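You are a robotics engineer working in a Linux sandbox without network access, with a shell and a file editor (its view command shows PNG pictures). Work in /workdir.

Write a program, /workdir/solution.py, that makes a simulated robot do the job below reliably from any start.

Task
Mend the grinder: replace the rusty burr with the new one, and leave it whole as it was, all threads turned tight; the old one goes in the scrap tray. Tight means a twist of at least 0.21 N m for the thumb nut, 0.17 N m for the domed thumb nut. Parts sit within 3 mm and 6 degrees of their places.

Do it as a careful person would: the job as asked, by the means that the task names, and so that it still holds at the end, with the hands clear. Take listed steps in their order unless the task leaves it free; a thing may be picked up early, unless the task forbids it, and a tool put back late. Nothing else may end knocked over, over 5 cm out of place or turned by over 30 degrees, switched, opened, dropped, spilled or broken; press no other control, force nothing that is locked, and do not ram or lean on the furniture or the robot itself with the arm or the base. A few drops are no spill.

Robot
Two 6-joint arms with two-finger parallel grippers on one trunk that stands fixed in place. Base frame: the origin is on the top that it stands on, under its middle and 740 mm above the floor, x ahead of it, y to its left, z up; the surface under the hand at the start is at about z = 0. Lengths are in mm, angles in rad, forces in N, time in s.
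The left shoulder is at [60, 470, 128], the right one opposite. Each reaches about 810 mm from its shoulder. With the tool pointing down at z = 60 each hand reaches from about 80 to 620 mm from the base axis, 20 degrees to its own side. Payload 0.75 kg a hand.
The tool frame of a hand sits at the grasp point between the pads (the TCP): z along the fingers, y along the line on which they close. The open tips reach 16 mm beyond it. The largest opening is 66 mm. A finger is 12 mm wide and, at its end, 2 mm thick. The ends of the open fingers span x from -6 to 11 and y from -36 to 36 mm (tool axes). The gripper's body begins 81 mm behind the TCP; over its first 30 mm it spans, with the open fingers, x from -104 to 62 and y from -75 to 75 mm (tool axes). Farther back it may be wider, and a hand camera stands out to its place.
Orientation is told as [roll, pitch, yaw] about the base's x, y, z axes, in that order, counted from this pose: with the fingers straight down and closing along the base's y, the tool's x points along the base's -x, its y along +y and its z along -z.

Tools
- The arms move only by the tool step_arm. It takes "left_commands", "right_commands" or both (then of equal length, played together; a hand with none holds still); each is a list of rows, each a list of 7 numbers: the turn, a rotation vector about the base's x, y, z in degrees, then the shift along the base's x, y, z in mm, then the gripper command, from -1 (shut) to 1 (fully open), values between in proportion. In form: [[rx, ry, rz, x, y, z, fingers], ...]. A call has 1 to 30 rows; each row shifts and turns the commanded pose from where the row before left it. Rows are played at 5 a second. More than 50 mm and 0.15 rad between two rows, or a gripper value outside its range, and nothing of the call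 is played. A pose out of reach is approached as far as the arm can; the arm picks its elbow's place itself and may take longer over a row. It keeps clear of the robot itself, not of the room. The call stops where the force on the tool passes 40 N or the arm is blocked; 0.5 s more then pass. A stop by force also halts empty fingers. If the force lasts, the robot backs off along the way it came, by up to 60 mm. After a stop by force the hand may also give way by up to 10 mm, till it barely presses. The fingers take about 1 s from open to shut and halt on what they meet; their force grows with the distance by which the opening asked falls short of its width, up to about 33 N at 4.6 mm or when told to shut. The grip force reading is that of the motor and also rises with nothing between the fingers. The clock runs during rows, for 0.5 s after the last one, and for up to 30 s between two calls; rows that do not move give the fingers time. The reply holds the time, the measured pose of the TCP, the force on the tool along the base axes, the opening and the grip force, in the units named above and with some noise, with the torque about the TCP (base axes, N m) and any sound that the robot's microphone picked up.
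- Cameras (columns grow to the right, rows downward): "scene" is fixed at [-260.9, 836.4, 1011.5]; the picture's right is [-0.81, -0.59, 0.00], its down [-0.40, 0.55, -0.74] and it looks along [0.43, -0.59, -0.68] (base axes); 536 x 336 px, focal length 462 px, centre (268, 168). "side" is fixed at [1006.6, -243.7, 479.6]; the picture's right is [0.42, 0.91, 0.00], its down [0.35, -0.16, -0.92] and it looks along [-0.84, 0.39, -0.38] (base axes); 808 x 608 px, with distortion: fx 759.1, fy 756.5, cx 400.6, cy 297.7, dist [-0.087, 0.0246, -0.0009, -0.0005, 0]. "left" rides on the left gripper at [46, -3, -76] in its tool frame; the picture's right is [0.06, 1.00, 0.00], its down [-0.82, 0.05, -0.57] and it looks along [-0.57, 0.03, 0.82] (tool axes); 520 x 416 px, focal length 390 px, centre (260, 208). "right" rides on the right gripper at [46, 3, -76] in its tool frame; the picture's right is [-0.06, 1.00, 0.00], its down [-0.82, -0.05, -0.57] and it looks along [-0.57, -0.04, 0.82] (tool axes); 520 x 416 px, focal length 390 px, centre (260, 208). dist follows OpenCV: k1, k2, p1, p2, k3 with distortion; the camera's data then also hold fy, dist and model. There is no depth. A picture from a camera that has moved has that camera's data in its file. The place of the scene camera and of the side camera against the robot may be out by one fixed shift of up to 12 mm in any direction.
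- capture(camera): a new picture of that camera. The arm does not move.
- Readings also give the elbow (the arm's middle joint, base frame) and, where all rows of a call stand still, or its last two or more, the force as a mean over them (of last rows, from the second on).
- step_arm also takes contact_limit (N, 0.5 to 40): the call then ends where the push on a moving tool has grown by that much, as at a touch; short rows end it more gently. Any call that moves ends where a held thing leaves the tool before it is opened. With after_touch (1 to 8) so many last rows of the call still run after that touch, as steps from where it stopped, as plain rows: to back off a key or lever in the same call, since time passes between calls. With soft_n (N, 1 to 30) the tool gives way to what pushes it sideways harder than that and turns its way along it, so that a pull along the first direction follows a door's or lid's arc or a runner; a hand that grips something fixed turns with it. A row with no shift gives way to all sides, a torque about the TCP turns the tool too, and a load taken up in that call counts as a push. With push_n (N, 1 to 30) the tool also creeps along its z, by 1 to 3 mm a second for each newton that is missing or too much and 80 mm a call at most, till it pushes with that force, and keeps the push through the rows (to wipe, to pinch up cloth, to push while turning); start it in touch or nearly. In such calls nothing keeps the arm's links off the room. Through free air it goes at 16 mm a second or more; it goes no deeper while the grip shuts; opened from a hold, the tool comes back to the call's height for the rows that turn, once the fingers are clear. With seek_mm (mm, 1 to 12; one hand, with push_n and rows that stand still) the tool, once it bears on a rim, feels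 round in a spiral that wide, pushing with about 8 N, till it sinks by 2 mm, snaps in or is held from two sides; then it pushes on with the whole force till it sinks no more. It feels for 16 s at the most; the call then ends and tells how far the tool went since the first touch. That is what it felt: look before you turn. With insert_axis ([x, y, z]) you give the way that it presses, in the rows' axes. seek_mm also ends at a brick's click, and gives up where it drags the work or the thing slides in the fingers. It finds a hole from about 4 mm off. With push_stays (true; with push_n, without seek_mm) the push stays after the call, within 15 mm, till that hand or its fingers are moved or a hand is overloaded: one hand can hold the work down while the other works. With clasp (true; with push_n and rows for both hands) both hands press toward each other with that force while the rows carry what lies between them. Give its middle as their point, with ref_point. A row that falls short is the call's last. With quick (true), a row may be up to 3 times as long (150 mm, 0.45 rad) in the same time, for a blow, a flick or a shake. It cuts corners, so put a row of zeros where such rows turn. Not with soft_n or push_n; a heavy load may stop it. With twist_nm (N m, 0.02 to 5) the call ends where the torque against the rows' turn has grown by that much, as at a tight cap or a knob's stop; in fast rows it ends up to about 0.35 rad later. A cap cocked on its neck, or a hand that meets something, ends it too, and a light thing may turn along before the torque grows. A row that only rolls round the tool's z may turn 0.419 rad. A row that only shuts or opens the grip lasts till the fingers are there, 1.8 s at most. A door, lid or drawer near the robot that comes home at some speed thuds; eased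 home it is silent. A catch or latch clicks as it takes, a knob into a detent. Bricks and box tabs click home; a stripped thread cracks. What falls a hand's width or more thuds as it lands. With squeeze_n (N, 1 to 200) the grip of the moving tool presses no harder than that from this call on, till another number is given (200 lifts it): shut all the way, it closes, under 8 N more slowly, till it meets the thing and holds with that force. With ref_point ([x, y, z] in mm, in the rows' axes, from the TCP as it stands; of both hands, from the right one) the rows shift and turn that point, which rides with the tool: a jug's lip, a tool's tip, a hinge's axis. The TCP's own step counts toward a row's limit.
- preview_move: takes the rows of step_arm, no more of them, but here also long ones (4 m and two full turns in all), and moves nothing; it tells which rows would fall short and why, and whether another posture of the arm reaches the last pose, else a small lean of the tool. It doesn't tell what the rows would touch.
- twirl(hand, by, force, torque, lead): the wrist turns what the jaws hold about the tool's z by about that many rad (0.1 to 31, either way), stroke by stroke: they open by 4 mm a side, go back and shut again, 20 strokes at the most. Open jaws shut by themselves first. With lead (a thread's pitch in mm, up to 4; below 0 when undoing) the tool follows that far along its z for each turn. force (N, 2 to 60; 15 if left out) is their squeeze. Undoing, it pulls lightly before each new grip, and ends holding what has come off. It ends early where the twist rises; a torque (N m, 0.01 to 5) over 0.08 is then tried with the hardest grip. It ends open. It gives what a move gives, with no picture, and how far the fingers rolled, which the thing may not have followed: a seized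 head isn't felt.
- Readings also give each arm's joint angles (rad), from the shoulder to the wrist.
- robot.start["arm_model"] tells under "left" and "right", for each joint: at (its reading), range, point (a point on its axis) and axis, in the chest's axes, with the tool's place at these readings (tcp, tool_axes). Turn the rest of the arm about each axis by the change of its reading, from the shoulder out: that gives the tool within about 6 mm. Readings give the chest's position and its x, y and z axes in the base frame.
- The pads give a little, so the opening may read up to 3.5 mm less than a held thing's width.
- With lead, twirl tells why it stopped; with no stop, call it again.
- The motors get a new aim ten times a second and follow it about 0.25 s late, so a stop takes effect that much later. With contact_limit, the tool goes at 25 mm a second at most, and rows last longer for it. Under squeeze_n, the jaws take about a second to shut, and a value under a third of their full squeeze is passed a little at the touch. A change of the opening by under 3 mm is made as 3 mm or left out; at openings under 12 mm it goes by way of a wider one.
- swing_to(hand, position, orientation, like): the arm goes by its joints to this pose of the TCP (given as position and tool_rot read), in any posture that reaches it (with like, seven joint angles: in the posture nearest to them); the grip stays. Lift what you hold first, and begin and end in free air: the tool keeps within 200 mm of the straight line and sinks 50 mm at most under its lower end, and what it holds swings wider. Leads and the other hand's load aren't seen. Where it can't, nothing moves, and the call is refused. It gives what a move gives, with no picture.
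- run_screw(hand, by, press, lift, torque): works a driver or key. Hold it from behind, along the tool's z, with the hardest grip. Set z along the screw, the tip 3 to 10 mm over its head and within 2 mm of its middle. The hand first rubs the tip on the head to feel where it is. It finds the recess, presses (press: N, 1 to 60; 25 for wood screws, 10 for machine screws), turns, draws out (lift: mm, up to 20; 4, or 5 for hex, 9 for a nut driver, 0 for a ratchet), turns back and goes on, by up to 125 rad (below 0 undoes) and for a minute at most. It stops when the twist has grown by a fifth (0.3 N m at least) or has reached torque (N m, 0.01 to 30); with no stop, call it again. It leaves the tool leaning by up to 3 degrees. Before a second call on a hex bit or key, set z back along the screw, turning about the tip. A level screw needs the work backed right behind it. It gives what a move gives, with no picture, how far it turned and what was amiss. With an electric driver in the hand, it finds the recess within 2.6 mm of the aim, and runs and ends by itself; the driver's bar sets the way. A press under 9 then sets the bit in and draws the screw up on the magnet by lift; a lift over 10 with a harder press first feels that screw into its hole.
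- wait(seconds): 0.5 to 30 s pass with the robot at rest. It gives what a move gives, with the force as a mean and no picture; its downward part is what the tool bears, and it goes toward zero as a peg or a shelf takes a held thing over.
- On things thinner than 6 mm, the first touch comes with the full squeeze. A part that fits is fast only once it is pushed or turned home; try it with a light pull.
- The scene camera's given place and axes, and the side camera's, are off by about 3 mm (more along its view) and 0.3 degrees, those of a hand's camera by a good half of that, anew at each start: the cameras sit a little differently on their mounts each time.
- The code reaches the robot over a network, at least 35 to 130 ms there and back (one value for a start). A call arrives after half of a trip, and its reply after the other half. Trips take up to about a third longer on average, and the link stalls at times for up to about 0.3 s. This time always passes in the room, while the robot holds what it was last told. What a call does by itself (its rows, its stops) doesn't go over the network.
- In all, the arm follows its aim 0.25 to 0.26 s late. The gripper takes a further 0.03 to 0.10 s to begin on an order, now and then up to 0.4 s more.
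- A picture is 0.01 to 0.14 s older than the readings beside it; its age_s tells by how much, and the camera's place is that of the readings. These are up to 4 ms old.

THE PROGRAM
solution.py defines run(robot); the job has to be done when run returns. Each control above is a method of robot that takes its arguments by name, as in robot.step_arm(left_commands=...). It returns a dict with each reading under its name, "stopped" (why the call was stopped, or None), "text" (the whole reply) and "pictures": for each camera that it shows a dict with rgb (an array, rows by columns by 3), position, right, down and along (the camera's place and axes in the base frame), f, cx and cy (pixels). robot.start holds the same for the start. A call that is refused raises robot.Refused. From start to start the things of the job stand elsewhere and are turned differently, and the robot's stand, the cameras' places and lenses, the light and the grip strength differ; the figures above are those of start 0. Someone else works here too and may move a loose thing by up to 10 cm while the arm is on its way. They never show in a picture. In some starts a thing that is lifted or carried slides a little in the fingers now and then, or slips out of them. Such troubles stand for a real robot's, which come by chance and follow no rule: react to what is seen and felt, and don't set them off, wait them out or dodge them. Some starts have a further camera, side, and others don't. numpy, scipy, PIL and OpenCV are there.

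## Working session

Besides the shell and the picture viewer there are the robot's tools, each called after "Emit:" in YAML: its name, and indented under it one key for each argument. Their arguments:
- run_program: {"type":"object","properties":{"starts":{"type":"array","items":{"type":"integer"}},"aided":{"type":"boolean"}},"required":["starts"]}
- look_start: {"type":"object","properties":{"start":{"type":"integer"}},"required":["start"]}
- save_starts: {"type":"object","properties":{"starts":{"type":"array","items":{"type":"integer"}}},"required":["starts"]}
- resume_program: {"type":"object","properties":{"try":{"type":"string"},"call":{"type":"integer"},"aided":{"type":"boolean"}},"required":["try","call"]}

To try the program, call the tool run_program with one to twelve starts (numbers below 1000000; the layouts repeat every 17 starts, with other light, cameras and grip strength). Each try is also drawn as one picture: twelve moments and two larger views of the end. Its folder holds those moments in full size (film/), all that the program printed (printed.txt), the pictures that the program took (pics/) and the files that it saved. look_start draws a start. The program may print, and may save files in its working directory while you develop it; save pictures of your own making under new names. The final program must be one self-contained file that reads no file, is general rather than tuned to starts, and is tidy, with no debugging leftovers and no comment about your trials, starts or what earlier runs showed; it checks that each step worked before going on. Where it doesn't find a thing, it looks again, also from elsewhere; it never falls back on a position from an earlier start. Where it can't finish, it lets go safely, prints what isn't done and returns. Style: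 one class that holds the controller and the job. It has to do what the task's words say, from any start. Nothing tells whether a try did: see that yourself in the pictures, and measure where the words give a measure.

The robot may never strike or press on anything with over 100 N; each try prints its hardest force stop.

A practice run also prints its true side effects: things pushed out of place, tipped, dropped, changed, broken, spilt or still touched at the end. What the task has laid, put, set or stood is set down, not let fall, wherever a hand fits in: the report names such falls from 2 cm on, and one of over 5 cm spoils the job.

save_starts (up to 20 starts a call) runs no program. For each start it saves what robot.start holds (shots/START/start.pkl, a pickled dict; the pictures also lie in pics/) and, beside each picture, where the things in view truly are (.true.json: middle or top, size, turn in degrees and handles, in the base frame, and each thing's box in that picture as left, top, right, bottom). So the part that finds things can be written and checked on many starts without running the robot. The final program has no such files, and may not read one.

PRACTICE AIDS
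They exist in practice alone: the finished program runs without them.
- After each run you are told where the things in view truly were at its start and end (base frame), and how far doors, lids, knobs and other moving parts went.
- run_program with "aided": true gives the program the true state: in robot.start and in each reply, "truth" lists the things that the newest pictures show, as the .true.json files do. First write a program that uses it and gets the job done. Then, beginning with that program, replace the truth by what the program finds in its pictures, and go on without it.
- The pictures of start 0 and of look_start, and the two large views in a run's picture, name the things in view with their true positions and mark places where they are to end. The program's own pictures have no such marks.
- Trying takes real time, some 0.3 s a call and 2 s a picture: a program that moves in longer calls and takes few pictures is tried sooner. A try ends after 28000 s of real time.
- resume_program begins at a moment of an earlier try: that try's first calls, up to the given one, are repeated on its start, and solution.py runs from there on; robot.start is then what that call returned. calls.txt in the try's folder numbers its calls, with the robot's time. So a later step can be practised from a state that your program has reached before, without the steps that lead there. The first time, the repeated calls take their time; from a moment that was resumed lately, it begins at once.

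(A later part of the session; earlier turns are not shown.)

View /workdir/v/a.png

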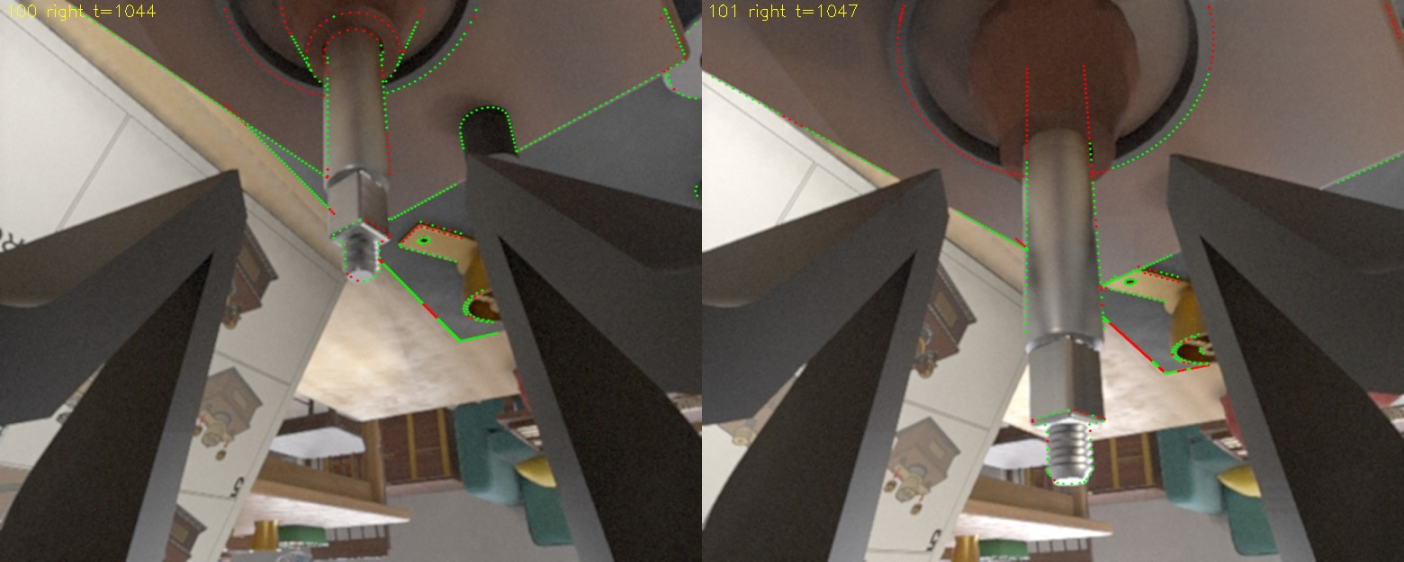

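```bash
cd /workdir && mkdir -p old/v4 && cp p*.py old/v4/ && wc -l p*.py && cat build.sh && cat p1_geom.py p2_shapes.py p3_models.py
```

```text
  107 p1_geom.py
  145 p2_shapes.py
   82 p3_models.py
   87 p4_pics.py
  250 p5_arm.py
  235 p6_see.py
  158 p7_find.py
  139 p8_plan.py
  463 p9_job.py
 1666 total
#!/bin/bash
cd /workdir; cat p[0-9]_*.py > core.py
"""Mend the grinder: take it apart, swap the rusty burr for the new one, and put it together.

The arms' readings are only roughly true, so the hand cameras do the measuring: the edges of a
3-D model of every thing are fitted to each picture, and one Kalman filter keeps the poses of
the things, the error of each arm and the mount of each camera. Lengths are in mm, angles in rad.
"""
from functools import partial
from itertools import product
from types import SimpleNamespace as Record

import cv2
import numpy as np
from scipy.spatial import cKDTree
from scipy.spatial.transform import Rotation

# ---------------------------------------------------------------------------- poses

UP = np.array([0.0, 0.0, 1.0])
TOOL_DOWN = np.diag([-1.0, 1.0, -1.0])


def turn(vector):
    return Rotation.from_rotvec(vector).as_matrix()


def turn_of(matrix):
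    return Rotation.from_matrix(matrix).as_rotvec()


def frame(axes=np.eye(3), place=(0, 0, 0)):
    pose = np.eye(4)
    pose[:3, :3], pose[:3, 3] = axes, place
    return pose


def upright(x, y, z, yaw=0.0):
    return frame(turn(yaw * UP), (x, y, z))


def inverse(pose):
    return frame(pose[:3, :3].T, -pose[:3, :3].T @ pose[:3, 3])


def carry(pose, points):
    return np.asarray(points, float) @ pose[:3, :3].T + pose[:3, 3]


def raised(poses, by):
    poses = np.array(poses)
    poses[..., 2, 3] += by
    return poses


def pitched(angle):
    return frame(turn((0, angle, 0)))


def swung(pose, vector, about):
    """The pose turned by a rotation vector about a point."""
    return frame(turn(vector), about - turn(vector) @ about) @ pose


def nudged(pose, step):
    """The pose moved by a six-vector: a shift, and a turn about its own origin."""
    return frame(turn(step[3:]) @ pose[:3, :3], pose[:3, 3] + step[:3])


def gap(pose, goal):
    """The six-vector that nudges a pose into the goal."""
    return np.r_[goal[:3, 3] - pose[:3, 3], turn_of(goal[:3, :3] @ pose[:3, :3].T)]


def unit(vectors):
    vectors = np.asarray(vectors, float)
    return vectors / np.maximum(np.linalg.norm(vectors, axis=-1, keepdims=True), 1e-9)


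def wrap(angle, period=2 * np.pi):
    return (angle + period / 2) % period - period / 2


def bearing(vector):
    return np.arctan2(vector[1], vector[0])


def heading(angle):
    return np.array([np.cos(angle), np.sin(angle), 0.0])


def yaw_of(pose):
    return np.arctan2(-pose[..., 0, 1], pose[..., 1, 1])


def tilt_of(pose):
    return np.arccos(np.clip(pose[2, 2], -1, 1))


def apart(a, b):
    """Level distance between places."""
    return np.linalg.norm(np.asarray(a)[..., :2] - np.asarray(b)[..., :2], axis=-1)


def spread(xy=0.0, z=0.0, tilt=0.0, yaw=0.0):
    """Covariance of a pose from its standard deviations in mm and degrees."""
    return np.diag(np.r_[xy, xy, z, np.radians([tilt, tilt, yaw])] ** 2)


# ---------------------------------------------------------------------------- shapes

# How the inner side of an edge differs from its outer side, as (lightness, warmth of colour).
ANY, LIGHT, DARK, WARM, COLD = range(5)
CONTRAST = np.array([(0, 0), (1, 0), (-1, 0), (0, 1), (0, -1)], float)


def line(start, end, outward, contrast=ANY):
    return "line", contrast, np.array(start, float), np.array(end, float), np.array(outward, float)


def skylines(lines):
    """Level lines that show only where the face below them is turned away."""
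    return [("skyline", *edge[1:]) for edge in lines]


def circle(radius, z, contrast=ANY, x=0, y=0):
    """A level circle; a negative radius is the rim of a hole."""
    return "circle", contrast, np.array([x, y, z], float), radius


def outline(profile, contrast=ANY, x=0, y=0):
    """The outline and sharp rims of a round body, from its (radius, z) profile, bottom first."""
    return "outline", contrast, np.array([x, y, 0.0]), np.array(profile, float)


def rectangle(half_x, half_y, z, contrast=ANY, side=1):
    corners = [(-half_x, -half_y, z), (half_x, -half_y, z), (half_x, half_y, z), (-half_x, half_y, z)]
    return [line(corners[i], corners[(i + 1) % 4], side * heading((i - 1) * np.pi / 2), contrast) for i in range(4)]


def block(half_x, half_y, low, high, x=0, y=0):
    return "block", np.array([x, y, (low + high) / 2]), np.array([half_x, half_y, (high - low) / 2])


def drum(radius, low, high, x=0, y=0):
    return "drum", np.array([x, y, (low + high) / 2]), np.array([radius, radius, (high - low) / 2])


def trace(edge, eye, step):
    """Points along an edge as seen from the eye, with its direction and outward side at each."""
    kind, _, at, *rest = edge
    if kind == "skyline" and (eye - at) @ rest[1] > 0.05 * eye[2]:
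        return np.zeros((3, 0, 3))
    if kind in ("line", "skyline"):
        count = int(np.linalg.norm(rest[0] - at) / step) + 1
        points = at + np.outer((np.arange(count) + 0.5) / count, rest[0] - at)
        return points, np.tile(unit(rest[0] - at), (count, 1)), np.tile(rest[1], (count, 1))
    if kind == "circle":
        angles = np.linspace(0, 2 * np.pi, max(10, int(2 * np.pi * abs(rest[0]) / step)), endpoint=False)
        radial = np.stack([np.cos(angles), np.sin(angles), 0 * angles], 1)
        return at + abs(rest[0]) * radial, radial[:, [1, 0, 2]] * (-1, 1, 0), np.sign(rest[0]) * radial
    profile, eye, pieces = rest[0], eye - at, []
    normals = unit(np.diff(profile, axis=0)[:, ::-1] * (1, -1))
    facing = (normals * ((0, eye[2]) - profile[:-1])).sum(1)
    for i, (out, up) in enumerate(normals):
        if abs(facing[i]) < abs(out) * np.hypot(*eye[:2]):
            for angle in bearing(eye) + np.arccos(-facing[i] / out / np.hypot(*eye[:2])) * np.array([-1, 1]):
                axes = np.array([heading(angle), UP])
                pieces.append(trace(line(*(at + profile[i:i + 2] @ axes), (out, up) @ axes), eye, step))
        if i:
            points, along, radial = trace(circle(*profile[i], ANY, *at[:2]), eye, step)
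            below, above = (normals[k, 0] * (radial @ eye) + facing[k] > 0 for k in (i - 1, i))
            keep = (below ^ above) | (below & (normals[i - 1] @ normals[i] < 0.5))
            middle = normals[i - 1] + normals[i]
            pieces.append((points[keep], along[keep], middle[0] * radial[keep] + middle[1] * UP))
    return [np.concatenate(column) for column in zip(np.zeros((3, 0, 3)), *pieces)]


def hidden(solids, points, eye):
    """Which points have one of the solids between them and the eye."""
    reach = np.linalg.norm(eye - points, axis=1)
    rays = unit(eye - points)
    rays[np.abs(rays) < 1e-9] = 1e-9
    blocked = np.zeros(len(points), bool)
    for kind, centre, half in solids:
        off = points - centre
        a, b = (-half - off) / rays, (half - off) / rays
        enter, leave = np.minimum(a, b).max(1), np.maximum(a, b).min(1)
        if kind == "drum":
            level, middle = (rays[:, :2] ** 2).sum(1), -(off * rays)[:, :2].sum(1)
            chord = np.sqrt(np.maximum(middle ** 2 - level * ((off[:, :2] ** 2).sum(1) - half[0] ** 2), 0))
            enter, leave = np.maximum((middle - chord) / level, enter), np.minimum((middle + chord) / level, leave)
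        blocked |= np.minimum(leave, reach) > np.maximum(enter, 0) + 0.3
    return blocked


def distance_to(solids, points):
    """Roughly how far each point lies outside the solids; below zero it is inside."""
    distance = np.full(len(points), np.inf)
    for kind, centre, half in solids:
        off = np.abs(points - centre)
        if kind == "drum":
            off[:, :2] = np.hypot(off[:, :1], off[:, 1:2])
        distance = np.minimum(distance, (off - half).max(1))
    return distance


def surface(solids, step=6.0):
    """Points spread over the solids' surfaces."""
    clouds = [np.zeros((0, 3))]
    for kind, centre, half in solids:
        grid = np.stack(np.meshgrid(*[np.linspace(-1, 1, int(2 * h / step) + 2) for h in half]), -1).reshape(-1, 3)
        grid = grid[np.abs(grid).max(1) > 0.999]
        if kind == "drum":
            grid[:, :2] = unit(grid[:, :2]) * np.abs(grid[:, :2]).max(1, keepdims=True)
        clouds.append(centre + grid * half)
    return np.concatenate(clouds)


def make_shape(edges=(), solids=(), period=0.0, rests=(frame(),), **grip):
    """Edges to see a thing by, solids that it fills, the turn that leaves it the same, and how it can lie."""
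    cloud = surface(solids)
    middle = (cloud.min(0) + cloud.max(0)) / 2 if solids else np.zeros(3)
    return Record(edges=edges, solids=solids, cloud=cloud, middle=middle, period=period, rests=rests,
                  size=np.linalg.norm(cloud - middle, axis=1).max(initial=0), **grip)


def finger_edges(opening):
    """The straight outlines of both fingers, in the tool's frame."""
    edges = []
    for side in (-1, 1):
        def spot(x, out, z):
            return x, side * (opening / 2 + out), z
        edges += [line(spot(-1.9, 0.2, 17.1), spot(-17.1, 4.45, -25), (-1, 0, 0)),
                  line(spot(7.0, 0.2, 17.1), spot(-1.9, 0.2, 17.1), (0, -side, 0)),
                  line(spot(8.2, 1.6, 17.1), spot(13.5, 13.9, -10), (1, 0, 0))]
    return edges


def distance_to_hand(points, least, most):
    """How far points, in the tool's frame, lie outside the hand at openings from least to most.

    The fingers are taken as stouter than they are, the more so the farther from their tips.
    """
    x, y, up = points[:, 0], np.abs(points[:, 1]), FINGER_TIP - points[:, 2]
    fingers = np.max([y - most / 2 - 2 - 0.46 * up, least / 2 - y, x - 8.2 - 0.25 * up, -1.9 - 0.4 * up - x, -up, up - 100], 0)
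    return np.minimum(fingers, distance_to(PALM, points))


FINGER_TIP = 17.0
PAD = 12.5
PALM = [block(88, 92, -200, -76, x=-21), block(24, 30, -110, -61, x=44)]
PALM_POINTS = surface(PALM, 60)

# ---------------------------------------------------------------------------- the things of the job

BOARD_TOP = 12.0
BOARD_HALF = np.array([400.0, 155.0])
TRAY_FLOOR = 4.0
LID_TOP = 90.0
STUDS = (-64.0, 64.0)
THREAD_PITCH = 1.0
THREAD_LENGTH = 6.0
MOST_TURNS = 10
MAST = surface([drum(50, 0, 70, x=60), drum(25, 70, 600, x=60)], 15)


def tipped(*degrees):
    return tuple(pitched(angle) for angle in np.radians(degrees))


# A part also has: its width between the pads, the opening to approach it with, and the height
# above its foot at which the pads take it.
SHAPES = {
    "board": make_shape(rectangle(390, 145.3, 0, WARM, side=-1), period=np.pi),
    "peg": make_shape([outline([(0, 0), (5.7, 0), (5.7, 7), (4.9, 8), (0, 8)], WARM)], [drum(5.2, 0, 7)]),
    "tray": make_shape(
        rectangle(55, 45, 20, WARM),
        [block(3, 44, 0, 18, x=x) for x in (-51, 51)] + [block(54, 3, 0, 18, y=y) for y in (-41, 41)], np.pi),
    "body": make_shape(
        skylines(rectangle(83.6, 55.6, -1)) + rectangle(78, 50, -75, WARM) + rectangle(3.9, 3.9, 75)
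        + [outline([(0, 0), (32, 0), (32, 3), (28, 3)], COLD), outline([(6, 0), (6, 62)]),
           outline([(3, 76), (3, 82), (1.9, 83.2), (0, 83.2)])]
        + [outline([(0, 0), (7.8, 0), (7.8, 20), (3, 20)], DARK, x) for x in STUDS]
        + [outline([(3, 20), (3, 30), (2, 31), (0, 31)], LIGHT, x) for x in STUDS],
        [block(82, 54, -8, -1.5), block(77, 49, -78, -1.5), block(89, 59, -78, -76),
         drum(5.8, 0, 63.5), block(3.5, 3.5, 63, 74.5), drum(2.7, 75, 82)]
        + [drum(radius, 0, top, x) for x in STUDS for radius, top in ((7.4, 19.5), (2.7, 29.7))], 2 * np.pi),
    "burr": make_shape(
        [outline([(0, 0), (16.9, 0), (16.9, 8), (10.45, 26), (0, 26)]), circle(-6.6, 26, LIGHT), circle(-6.6, 0, LIGHT)],
        [drum(16, 0.3, 8), drum(12.5, 8, 17), drum(9.7, 17, 25.6)], rests=tipped(0, 30, 110, 180),
        width=32.5, opening=42, pad=6.3),
    "ring": make_shape(
        [outline([(0, 0), (26.8, 0), (26.8, 19.4), (0, 19.4)]), circle(-13.5, 20), circle(-20, 0)],
        [drum(26.3, 0.3, 19)], rests=tipped(0, 90, 180), width=52.8, opening=66, pad=12),
    "hopper": make_shape(
        [circle(29.05, 40), circle(-26.7, 40, LIGHT), circle(10.6, 40, LIGHT), circle(-6.6, 40, LIGHT), circle(-18, 0)]
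        + rectangle(76.7, 13.2, 4, WARM) + rectangle(76.7, 13.2, 0, WARM)[::2] + [circle(-3.6, 4, ANY, x) for x in STUDS],
        [drum(28, 0.3, 39.5), block(76, 12.7, 0.3, 3.6)], np.pi,
        rests=(frame(), frame(turn((np.pi / 2, 0, 0))), pitched(np.pi)), width=56.5, opening=66, pad=32),
    "nut": make_shape(
        [outline([(0, 0), (13.8, 0), (13.8, 17), (0, 17)]), circle(-3, 17, LIGHT), circle(-3, 0, LIGHT)],
        [drum(13.5, 0.3, 16.6)], rests=tipped(0, 90), width=26.3, opening=37, pad=11.5, grip_lever=0.0105),
    "crank": make_shape(
        [edge for z in (0, 12) for edge in rectangle(10.6, 10.6, z) + rectangle(4.6, 4.6, z, side=-1)]
        + [line((side * 6.4, -11, 5.8), (side * 6.4, -75, 5.8), (side, 0, 0)) for side in (-1, 1)]
        + [outline([(5, 14), (9.9, 17), (10.9, 24), (10.6, 31), (7.1, 35), (0, 36)], WARM, y=-70.2)],
        [block(10.3, 10.3, 0.3, 11.6), block(6, 33, 0.5, 5.3, y=-43), drum(9.5, 17, 32, y=-70), drum(5, 5, 35.5, y=-70)],
        2 * np.pi, rests=(frame(), *tipped(90, -90), frame(turn((2.8, 0, 0)))), width=20.7, opening=36, pad=6.5),
    "cap": make_shape(
        [outline([(0, 0), (12.5, 0), (12.7, 9), (12.3, 13.5), (10, 17.8), (5.6, 20.7), (0, 21.5)]), circle(-3, 0, LIGHT)],
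        [drum(12, 0.3, 13), drum(9.3, 13, 17.5), drum(4, 17.5, 20.5)], rests=tipped(0, 90, 180),
        width=24, opening=34, pad=8, grip_lever=0.014),
}


def make_part(shape, seat, pin_top, ledges=(), tight=None):
    """A part of the grinder. Its seat and the top of the pin that it goes over are counted from the
    middle of the lid, the ledges on which it can catch from its seat; a nut is tight at the given twist."""
    return Record(shape=SHAPES[shape], seat=frame(place=seat), pin_top=pin_top, ledges=ledges, tight=tight,
                  seated=min([4, *(0.6 * ledge for ledge in ledges)]))


PARTS = {
    "rusty burr": make_part("burr", (0, 0, 0), 83),
    "new burr": make_part("burr", (0, 0, 0), 83, (75, 64)),
    "ring": make_part("ring", (0, 0, 0), 83, (3,)),
    "hopper": make_part("hopper", (0, 0, 20), 83, (23, 12)),
    "first nut": make_part("nut", (STUDS[0], 0, 24), 31, tight=0.21),
    "second nut": make_part("nut", (STUDS[1], 0, 24), 31, tight=0.21),
    "crank": make_part("crank", (0, 0, 64), 83, (11,)),
    "domed nut": make_part("cap", (0, 0, 76), 83, tight=0.17),
}
ABOVE_THE_BURR = ("ring", "hopper", "first nut", "second nut", "crank", "domed nut")
```

```bash
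cd /workdir && cat p4_pics.py p5_arm.py
```

```text
# ---------------------------------------------------------------------------- pictures

WIDEST_SLIDE = 64
LIKELY = 0.2


def develop(picture):
    """A picture as lightness and warmth of colour, whose steps a colour cast leaves alone."""
    rgb = picture["rgb"].astype(np.float32)
    layers = np.dstack([0.25 * np.sqrt(rgb.mean(2) + 4), np.log((rgb[..., 0] + 14) / (rgb[..., 2] + 14))])
    return Record(rgb=rgb, layers=cv2.GaussianBlur(layers, (0, 0), 0.8), f=picture["f"],
                  centre=np.array([picture["cx"], picture["cy"]]) - 0.5, size=np.array(rgb.shape[1::-1]),
                  maps={}, hits={}, unexplained=np.ones(rgb.shape[:2], np.float32))


def project(view, camera, points):
    local = carry(inverse(camera), points)
    return view.f * local[..., :2] / np.maximum(local[..., 2:], 1e-3) + view.centre


def sample(image, pixels):
    pixels = pixels.astype(np.float32)
    return cv2.remap(image, pixels[..., 0], pixels[..., 1], cv2.INTER_LINEAR, borderMode=cv2.BORDER_REPLICATE)


def step_strength(steps, contrast):
    """Size of steps in (lightness, warmth), and whether they have the expected sense."""
    size = np.hypot(steps[..., 0], steps[..., 1])
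    return size, ((steps * contrast).sum(-1) >= 0.25 * size * np.abs(contrast).sum(-1))


def crossings(view, seen, reach):
    """Offset and strength of the picture's edges along the normal through each model point."""
    offsets = np.arange(-reach - 2, reach + 3)
    pixels = seen.pixels[:, None] + offsets[:, None] * seen.normals[:, None]
    sideways = 1.5 * seen.normals[:, None, ::-1] * (-1, 1)
    profile = sum(sample(view.layers, pixels + k * sideways) for k in (-1, 0, 1)) / 3
    size, right_sense = step_strength(profile[:, :-2] - profile[:, 2:], CONTRAST[seen.contrast][:, None])
    before, here, after = size[:, :-2], size[:, 1:-1], size[:, 2:]
    peak = (here >= before) & (here > after) & right_sense[:, 1:-1]
    fraction = np.clip(0.5 * (before - after) / np.minimum(before - 2 * here + after, -1e-6), -0.5, 0.5)
    return offsets[2:-2] + fraction, np.where(peak, np.clip((here - 0.03) / 0.15, 0, 1), 0)


def edge_map(view, direction, contrast):
    """How well each pixel's surroundings show an edge facing one of 16 directions."""
    if (direction, contrast) not in view.maps:
        if "slopes" not in view.maps:
            view.maps["slopes"] = [cv2.Sobel(view.layers, cv2.CV_32F, *order) / 4 for order in ((1, 0), (0, 1))]
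        across, down = view.maps["slopes"]
        c, s = heading(direction * np.pi / 8)[:2].astype(np.float32)
        size, right_sense = step_strength(-c * across - s * down, CONTRAST[contrast].astype(np.float32))
        purity = size ** 2 / ((across ** 2 + down ** 2).sum(2) + 1e-6)
        score = np.clip((size - 0.04) / 0.15, 0, 1) * purity ** 4 * right_sense * view.unexplained
        score = cv2.GaussianBlur(cv2.dilate(score, np.ones((3, 3), np.uint8)), (0, 0), 1.0)
        view.maps[direction, contrast] = np.pad(score - cv2.blur(score, (25, 25)) / 2, WIDEST_SLIDE)
    return view.maps[direction, contrast]


def slide(view, seen, reach):
    """The shift in pixels at which the model points lie best on edges, and their summed score."""
    total = np.zeros((reach + 1, reach + 1), np.float32)
    directions = np.round(bearing(seen.normals.T) * 8 / np.pi).astype(int) % 16
    for (u, v), direction, contrast in zip(np.round(seen.pixels).astype(int) + WIDEST_SLIDE - reach, directions, seen.contrast):
        total += edge_map(view, direction, contrast)[v:v + 2 * reach + 1:2, u:u + 2 * reach + 1:2]
    row, column = np.unravel_index(total.argmax(), total.shape)
    return 2.0 * np.array([column, row]) - reach, total[row, column]


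def support(view, name):
    """The share of a thing's edges that the picture bears out."""
    hits = view.hits.get(name, np.zeros(0))
    return hits.sum() / (len(hits) + 4)


def missing(view, name, least=0.4):
    """Whether a thing should be plain to see in the picture, and isn't."""
    return len(view.hits.get(name, ())) >= (80 if name == "body" else 30) and support(view, name) < least


def slip(pose, size):
    """Covariance of a held thing that may have slid along the fingers or swung about the pads, by about so much."""
    lever = np.eye(6)
    lever[:3, 3:] = np.cross(np.eye(3), pose[:3, 3] - PAD * UP).T
    return lever @ np.diag((size * np.r_[0.25, 0.1, 0.8, np.radians([0.3, 1.5, 0.3])]) ** 2) @ lever.T


# ---------------------------------------------------------------------------- the robot

HANDS = ("left", "right")
JOINTS = [0, 1, 3, 4, 5, 6]
# How far the tool hangs from its aim, as a shift and a turn, for an arm that points along x.
SAG = np.array([(-3.0, 0, -13), (0, 0.02, 0)])
# A swing of the joints' aims that dies away, in dead bands: it leaves no joint held off by its friction.
# A stretched arm needs the slow one.
TREMOR = (1.5, 1.5, -1.1, -1.1, 0.7, 0.7, 0)
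SLOW_TREMOR = (0.8, 1.5, 1.5, 0.6, -0.3, -1.1, -1.1, -0.2, 0.7, 0.7, 0)
TREMOR_SENSE = np.array([1, -1, 1, -1, -1, 0])
FULL_OPENING = 66.0
FULL_SQUEEZE = 200
ARM_LENGTH = 606.0
HAND_LENGTH = 200.0
LONGEST_STRETCH = 595.0
WIDEST_TWIST = 2.75
ATTEMPTS = 6
RUNNING_TWIST = 0.15
SLIPPING_TWIST = 0.25
TWIST_MARGIN = 0.08
# Offsets (x, y, yaw) to try in turn where a part catches on a ledge.
FEELERS = [np.zeros(3)] + [np.append(size * heading(2.4 * i)[:2], np.radians((1, -1, 0, 2, -2, 3, -3)[i % 7]))
                           for i, size in enumerate(np.linspace(0.6, 1.7, 14))]


class Setback(Exception):
    """A step went wrong in a way that is worth another try."""


class GrinderRepair:
    """Controller of both arms, the model of the scene, and the job itself."""

    def __init__(self, robot):
        self.robot = robot
        self.reply = robot.start
        self.arms = {hand: self.describe_arm(hand) for hand in HANDS}
        self.things = {}
        self.covariance = np.zeros((0, 0))
        self.keep_off = []
        self.handled = set()
        self.tightened = set()
        for hand in HANDS:
            picture = robot.start["pictures"][hand]
            axes = Rotation.from_matrix(np.array([picture[k] for k in ("right", "down", "along")]).T).as_matrix()
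            mount = inverse(self.reading(hand)) @ frame(axes, picture["position"])
            self.add(hand, make_shape())
            self.add(hand + " camera", make_shape())
            self.add(hand + " fingers", make_shape(finger_edges(FULL_OPENING)))
            self.enter(hand, None, frame(), spread(3.5, 2.5, 2.5, 2.2))
            self.enter(hand + " camera", hand, mount, spread(2, 2, 0.2, 0.2))
            self.things[hand + " fingers"].on = hand
        for name in ("board", "peg", "tray", "body", *PARTS):
            self.add(name, PARTS[name].shape if name in PARTS else SHAPES[name])
        for name in ("rusty burr", *ABOVE_THE_BURR):
            self.enter(name, "body", PARTS[name].seat, spread(0.2, 0.1, 0, 0.2))
        self.forget("body")

    # ------------------------------------------------------------------------ kinematics

    def describe_arm(self, hand):
        model, chest = self.reply["arm_model"][hand], np.array(self.reply["chest position"])
        points = np.array(model["point"])[JOINTS] + chest
        axes = Rotation.from_matrix(np.array(model["tool_axes"]).T).as_matrix()
        return Record(angles=np.array(model["at"])[JOINTS], points=points, axes=unit(np.array(model["axis"])[JOINTS]),
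                      shoulder=points[1], tool=frame(axes, model["tcp"] + chest), aim=None, sag=SAG.copy(), landings=0,
                      opening=FULL_OPENING, wide=FULL_OPENING, last_look=self.reading(hand), taken=frame(), idle=False)

    def reading(self, hand):
        """The pose of the tool as the motors tell it."""
        axes = Rotation.from_euler("xyz", self.reply[hand + "_tool_rot"]).as_matrix() @ TOOL_DOWN
        return frame(axes, self.reply[hand + "_position"])

    def width(self, hand):
        return self.reply[hand + "_grip_width"]

    def forward(self, hand, angles):
        """Tool pose and Jacobian at these joint angles."""
        arm, pose, axes, points = self.arms[hand], frame(), [], []
        for point, axis, change in zip(arm.points, arm.axes, angles - arm.angles):
            axes.append(pose[:3, :3] @ axis)
            points.append(carry(pose, point))
            pose = pose @ swung(frame(), axis * change, point)
        pose = pose @ arm.tool
        return pose, np.vstack([np.cross(axes, pose[:3, 3] - points).T, np.transpose(axes)])

    def angles_after(self, hand, way):
        """The joint angles at the end of a way that begins near the present pose."""
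        angles = np.array(self.reply[hand + "_joint angles"])[JOINTS]
        weights = np.repeat([1, HAND_LENGTH], 3)
        for pose in [*way, *way[-1:] * 5]:
            now, jacobian = self.forward(hand, angles)
            scaled = jacobian * weights[:, None]
            angles = angles + np.linalg.solve(scaled.T @ scaled + 400 * np.eye(6), scaled.T @ (gap(now, pose) * weights))
        return angles

    def wrist(self, hand, poses):
        """From the shoulder to the wrist."""
        return poses[..., :3, 3] - HAND_LENGTH * poses[..., :3, 2] - self.arms[hand].shoulder

    def azimuth(self, hand, place):
        return bearing(np.asarray(place)[:2] - self.arms[hand].shoulder[:2])

    def nearer_hand(self, place):
        return min(HANDS, key=lambda hand: apart(place, self.arms[hand].shoulder))

    @staticmethod
    def other(hand):
        return HANDS[hand == "left"]

    def posture(self, hand, poses):
        """The arm's stretch, and the bend and twist of its wrist, at these true tool poses."""
        error = gap(frame(), self.things[hand].pose)
        error = error[:3] + np.cross(error[3:], HAND_LENGTH * UP)
        pointing, wrist = poses[..., :3, 2], self.wrist(hand, poses)
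        out, up = apart(wrist, (0, 0)) - error[0], wrist[..., 2] - error[2]
        stretch, azimuth = np.hypot(out, up), np.arctan2(wrist[..., 1], wrist[..., 0])
        forearm = np.arctan2(out, up) + np.arccos(np.minimum(stretch / ARM_LENGTH, 1))
        outward = pointing[..., 0] * np.cos(azimuth) + pointing[..., 1] * np.sin(azimuth)
        bend = np.arccos(np.clip(np.sin(forearm) * outward + np.cos(forearm) * pointing[..., 2], -1, 1))
        return Record(out=out, stretch=stretch, bend=bend, azimuth=azimuth, twist=wrap(yaw_of(poses) - azimuth))

    def strain(self, hand, poses):
        """How awkward these true tool poses are for the arm; infinite where it can't take them."""
        arm = self.posture(hand, poses)
        lean = np.degrees(np.arccos(np.clip(-poses[..., 2, 2], -1, 1)))
        cost = (np.maximum(arm.stretch - 540, 0) / 30) ** 2 + (arm.twist / 1.5) ** 2 + lean / 6 + 60 * np.abs(poses[..., 2, 1])
        able = ((arm.out > 110) & (arm.stretch > 215) & (arm.stretch <= LONGEST_STRETCH) & (arm.bend < 2.1) & (arm.bend > 0.35)
                & (np.abs(arm.twist) <= WIDEST_TWIST) & (lean < 56))
        return np.where(able, cost, np.inf)

    def within_reach(self, hand, pose, about=None):
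        """The pose, leant outward about a point (the pads, if none is given) as far as the arm's length asks."""
        about = carry(pose, (0, 0, PAD)) if about is None else about
        step = np.radians(0.5) * heading(self.azimuth(hand, about) - np.pi / 2)
        for _ in range(80):
            arm = self.posture(hand, pose)
            if arm.stretch <= LONGEST_STRETCH and arm.bend < 2.1:
                break
            pose = swung(pose, step, about)
        return pose

    def arm_axes(self, hand, place):
        """The axes that turn with the arm about its shoulder; its error and its sag are counted in them."""
        return turn(self.azimuth(hand, place) * UP)

    def arm_error(self, hand, place):
        """How far the tool truly is from its reading, as a six-vector."""
        return (gap(frame(), self.things[hand].pose).reshape(2, 3) @ self.arm_axes(hand, place).T).ravel()

    def aim_for(self, hand, pose):
        """The aim at which the tool comes to rest at this true pose."""
        reading = nudged(pose, -self.arm_error(hand, pose[:3, 3]))
        aim = nudged(reading, -(self.arms[hand].sag @ self.arm_axes(hand, pose[:3, 3]).T).ravel())
        wrist = self.wrist(hand, aim)
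        return frame(place=min(ARM_LENGTH - 4 - np.linalg.norm(wrist), 0) * unit(wrist)) @ aim

    def tremor(self, hand, way):
        """The aims that shake the joints loose at the end of a way; the shoulder's friction grows with its load."""
        reach, angles = apart(way[-1][:3, 3], self.arms[hand].shoulder), self.angles_after(hand, way)
        dead_band = np.array([3, 5 + 0.031 * reach, 8, 3, 4.5, 4]) * 1e-3
        rest = self.forward(hand, angles)[0]
        sizes = SLOW_TREMOR if np.linalg.norm(self.wrist(hand, way[-1])) > 565 else TREMOR
        return [nudged(way[-1], gap(rest, self.forward(hand, angles + size * dead_band * TREMOR_SENSE)[0])) for size in sizes]

    # ------------------------------------------------------------------------ moving

    def fix_aim(self, hand):
        """Aim the arm at where it is; at the start and after a stop its aim is unknown."""
        arm, aim = self.arms[hand], self.aim_for(hand, self.where(hand))
        turned = Rotation.from_matrix(aim[:3, :3] @ TOOL_DOWN).as_euler("xyz")
        try:
            self.reply = self.robot.swing_to(hand=hand, position=aim[:3, 3].tolist(), orientation=turned.tolist(),
                                             like=list(self.reply[hand + "_joint angles"]))
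            arm.aim = aim
        except self.robot.Refused:
            arm.aim = self.reading(hand)

    def play(self, hand, poses=(), opening=None, rest=0, **options):
        """Lead the arm's aim through the poses, one a row; returns whether a rise in twist ended that."""
        arm = self.arms[hand]
        arm.opening, arm.idle = arm.opening if opening is None else opening, False
        grip = float(np.clip(2 * arm.opening / FULL_OPENING - 1, -1, 1))
        poses = [arm.aim, *poses]
        poses += poses[-1:] * rest
        for first in range(0, len(poses) - 1, 30):
            batch = poses[first:first + 31]
            steps = [gap(a, b) for a, b in zip(batch, batch[1:])]
            rows = [[*np.degrees(s[3:]).tolist(), *s[:3].tolist(), grip] for s in steps]
            self.reply = self.robot.step_arm(**{hand + "_commands": rows}, **options)
            stop = self.reply["stopped"] or next((key for key in self.reply if "out of reach" in key), None)
            if stop:
                self.fix_aim(hand)
                if "twist_nm" in options and "torque" in stop:
                    return True
                raise Setback(stop)
            arm.aim = batch[-1]
        return False

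    def path(self, hand, start, goal, pace, turning=0.14):
        """Poses along a straight line, turning the way that the wrist's range allows."""
        ends = self.posture(hand, np.array([start, goal]))
        swing = np.diff(ends.twist + ends.azimuth)[0]
        lean = turn_of(turn(-swing * UP) @ goal[:3, :3] @ start[:3, :3].T)
        shift = goal[:3, 3] - start[:3, 3]
        count = int(max(np.linalg.norm(shift) / pace, (abs(swing) + np.linalg.norm(lean)) / turning)) + 1
        return [frame(turn(s * swing * UP) @ turn(s * lean) @ start[:3, :3], start[:3, 3] + s * shift)
                for s in np.arange(1, count + 1) / count]

    def glide(self, hand, *goals, pace=8, opening=None):
        """Pass through these true tool poses and come to rest at the last; returns how far the tool stays above it."""
        way = [self.arms[hand].aim]
        for goal in goals:
            way += self.path(hand, way[-1], self.aim_for(hand, goal), pace)
        self.play(hand, way[1:] + self.tremor(hand, way), opening)
        return gap(goals[-1], self.where(hand))[2]

    def move(self, hand, *goals, pace=8, opening=None):
        """Glide through free air, and learn from where the tool ends how the arm sags there."""
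        arm, far = self.arms[hand], max(np.linalg.norm(gap(self.where(hand), goal)[:3]) for goal in goals) > 50
        self.glide(hand, *goals, pace=pace, opening=opening)
        miss = gap(goals[-1], self.where(hand)).reshape(2, 3)
        if not far and miss[0, 2] > 8 and self.reply[hand + "_force"][2] > 9:
            raise Setback("the hand has met something")
        arm.landings = 1 if far else min(arm.landings + 1, 3)
        arm.sag += miss @ self.arm_axes(hand, goals[-1][:3, 3]) / arm.landings

    def is_at(self, hand, goal, level, height):
        miss = gap(self.where(hand), goal)
        return np.hypot(*miss[:2]) < level and abs(miss[2]) < height and np.hypot(*miss[3:5]) < 0.01 + 0.01 * level

    def settle(self, hand, goal):
        """Bring the tool exactly to a true pose close by; with each try a little less exactly will do."""
        for slack in np.linspace(1, 2, 8):
            if self.is_at(hand, goal, slack, 1.5 * slack):
                return
            self.move(hand, goal)
        raise Setback("the hand doesn't come to rest where it should")

    def ease(self, hand, opening=None):
        """Stay where the tool is and stop pressing; then open the fingers, if asked to."""
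        self.play(hand, self.path(hand, self.arms[hand].aim, self.aim_for(hand, self.where(hand)), 20))
        if opening:
            self.play(hand, opening=opening, rest=1)

    def roll(self, hand, by, opening=None, step=0.4, **options):
        """Open or shut the fingers, then roll about the tool's axis; a positive angle undoes a nut."""
        aim, count = self.arms[hand].aim, int(abs(by) / step) + 1
        return self.play(hand, [aim @ upright(0, 0, 0, -by * i / count) for i in range(count + 1)], opening, **options)
```

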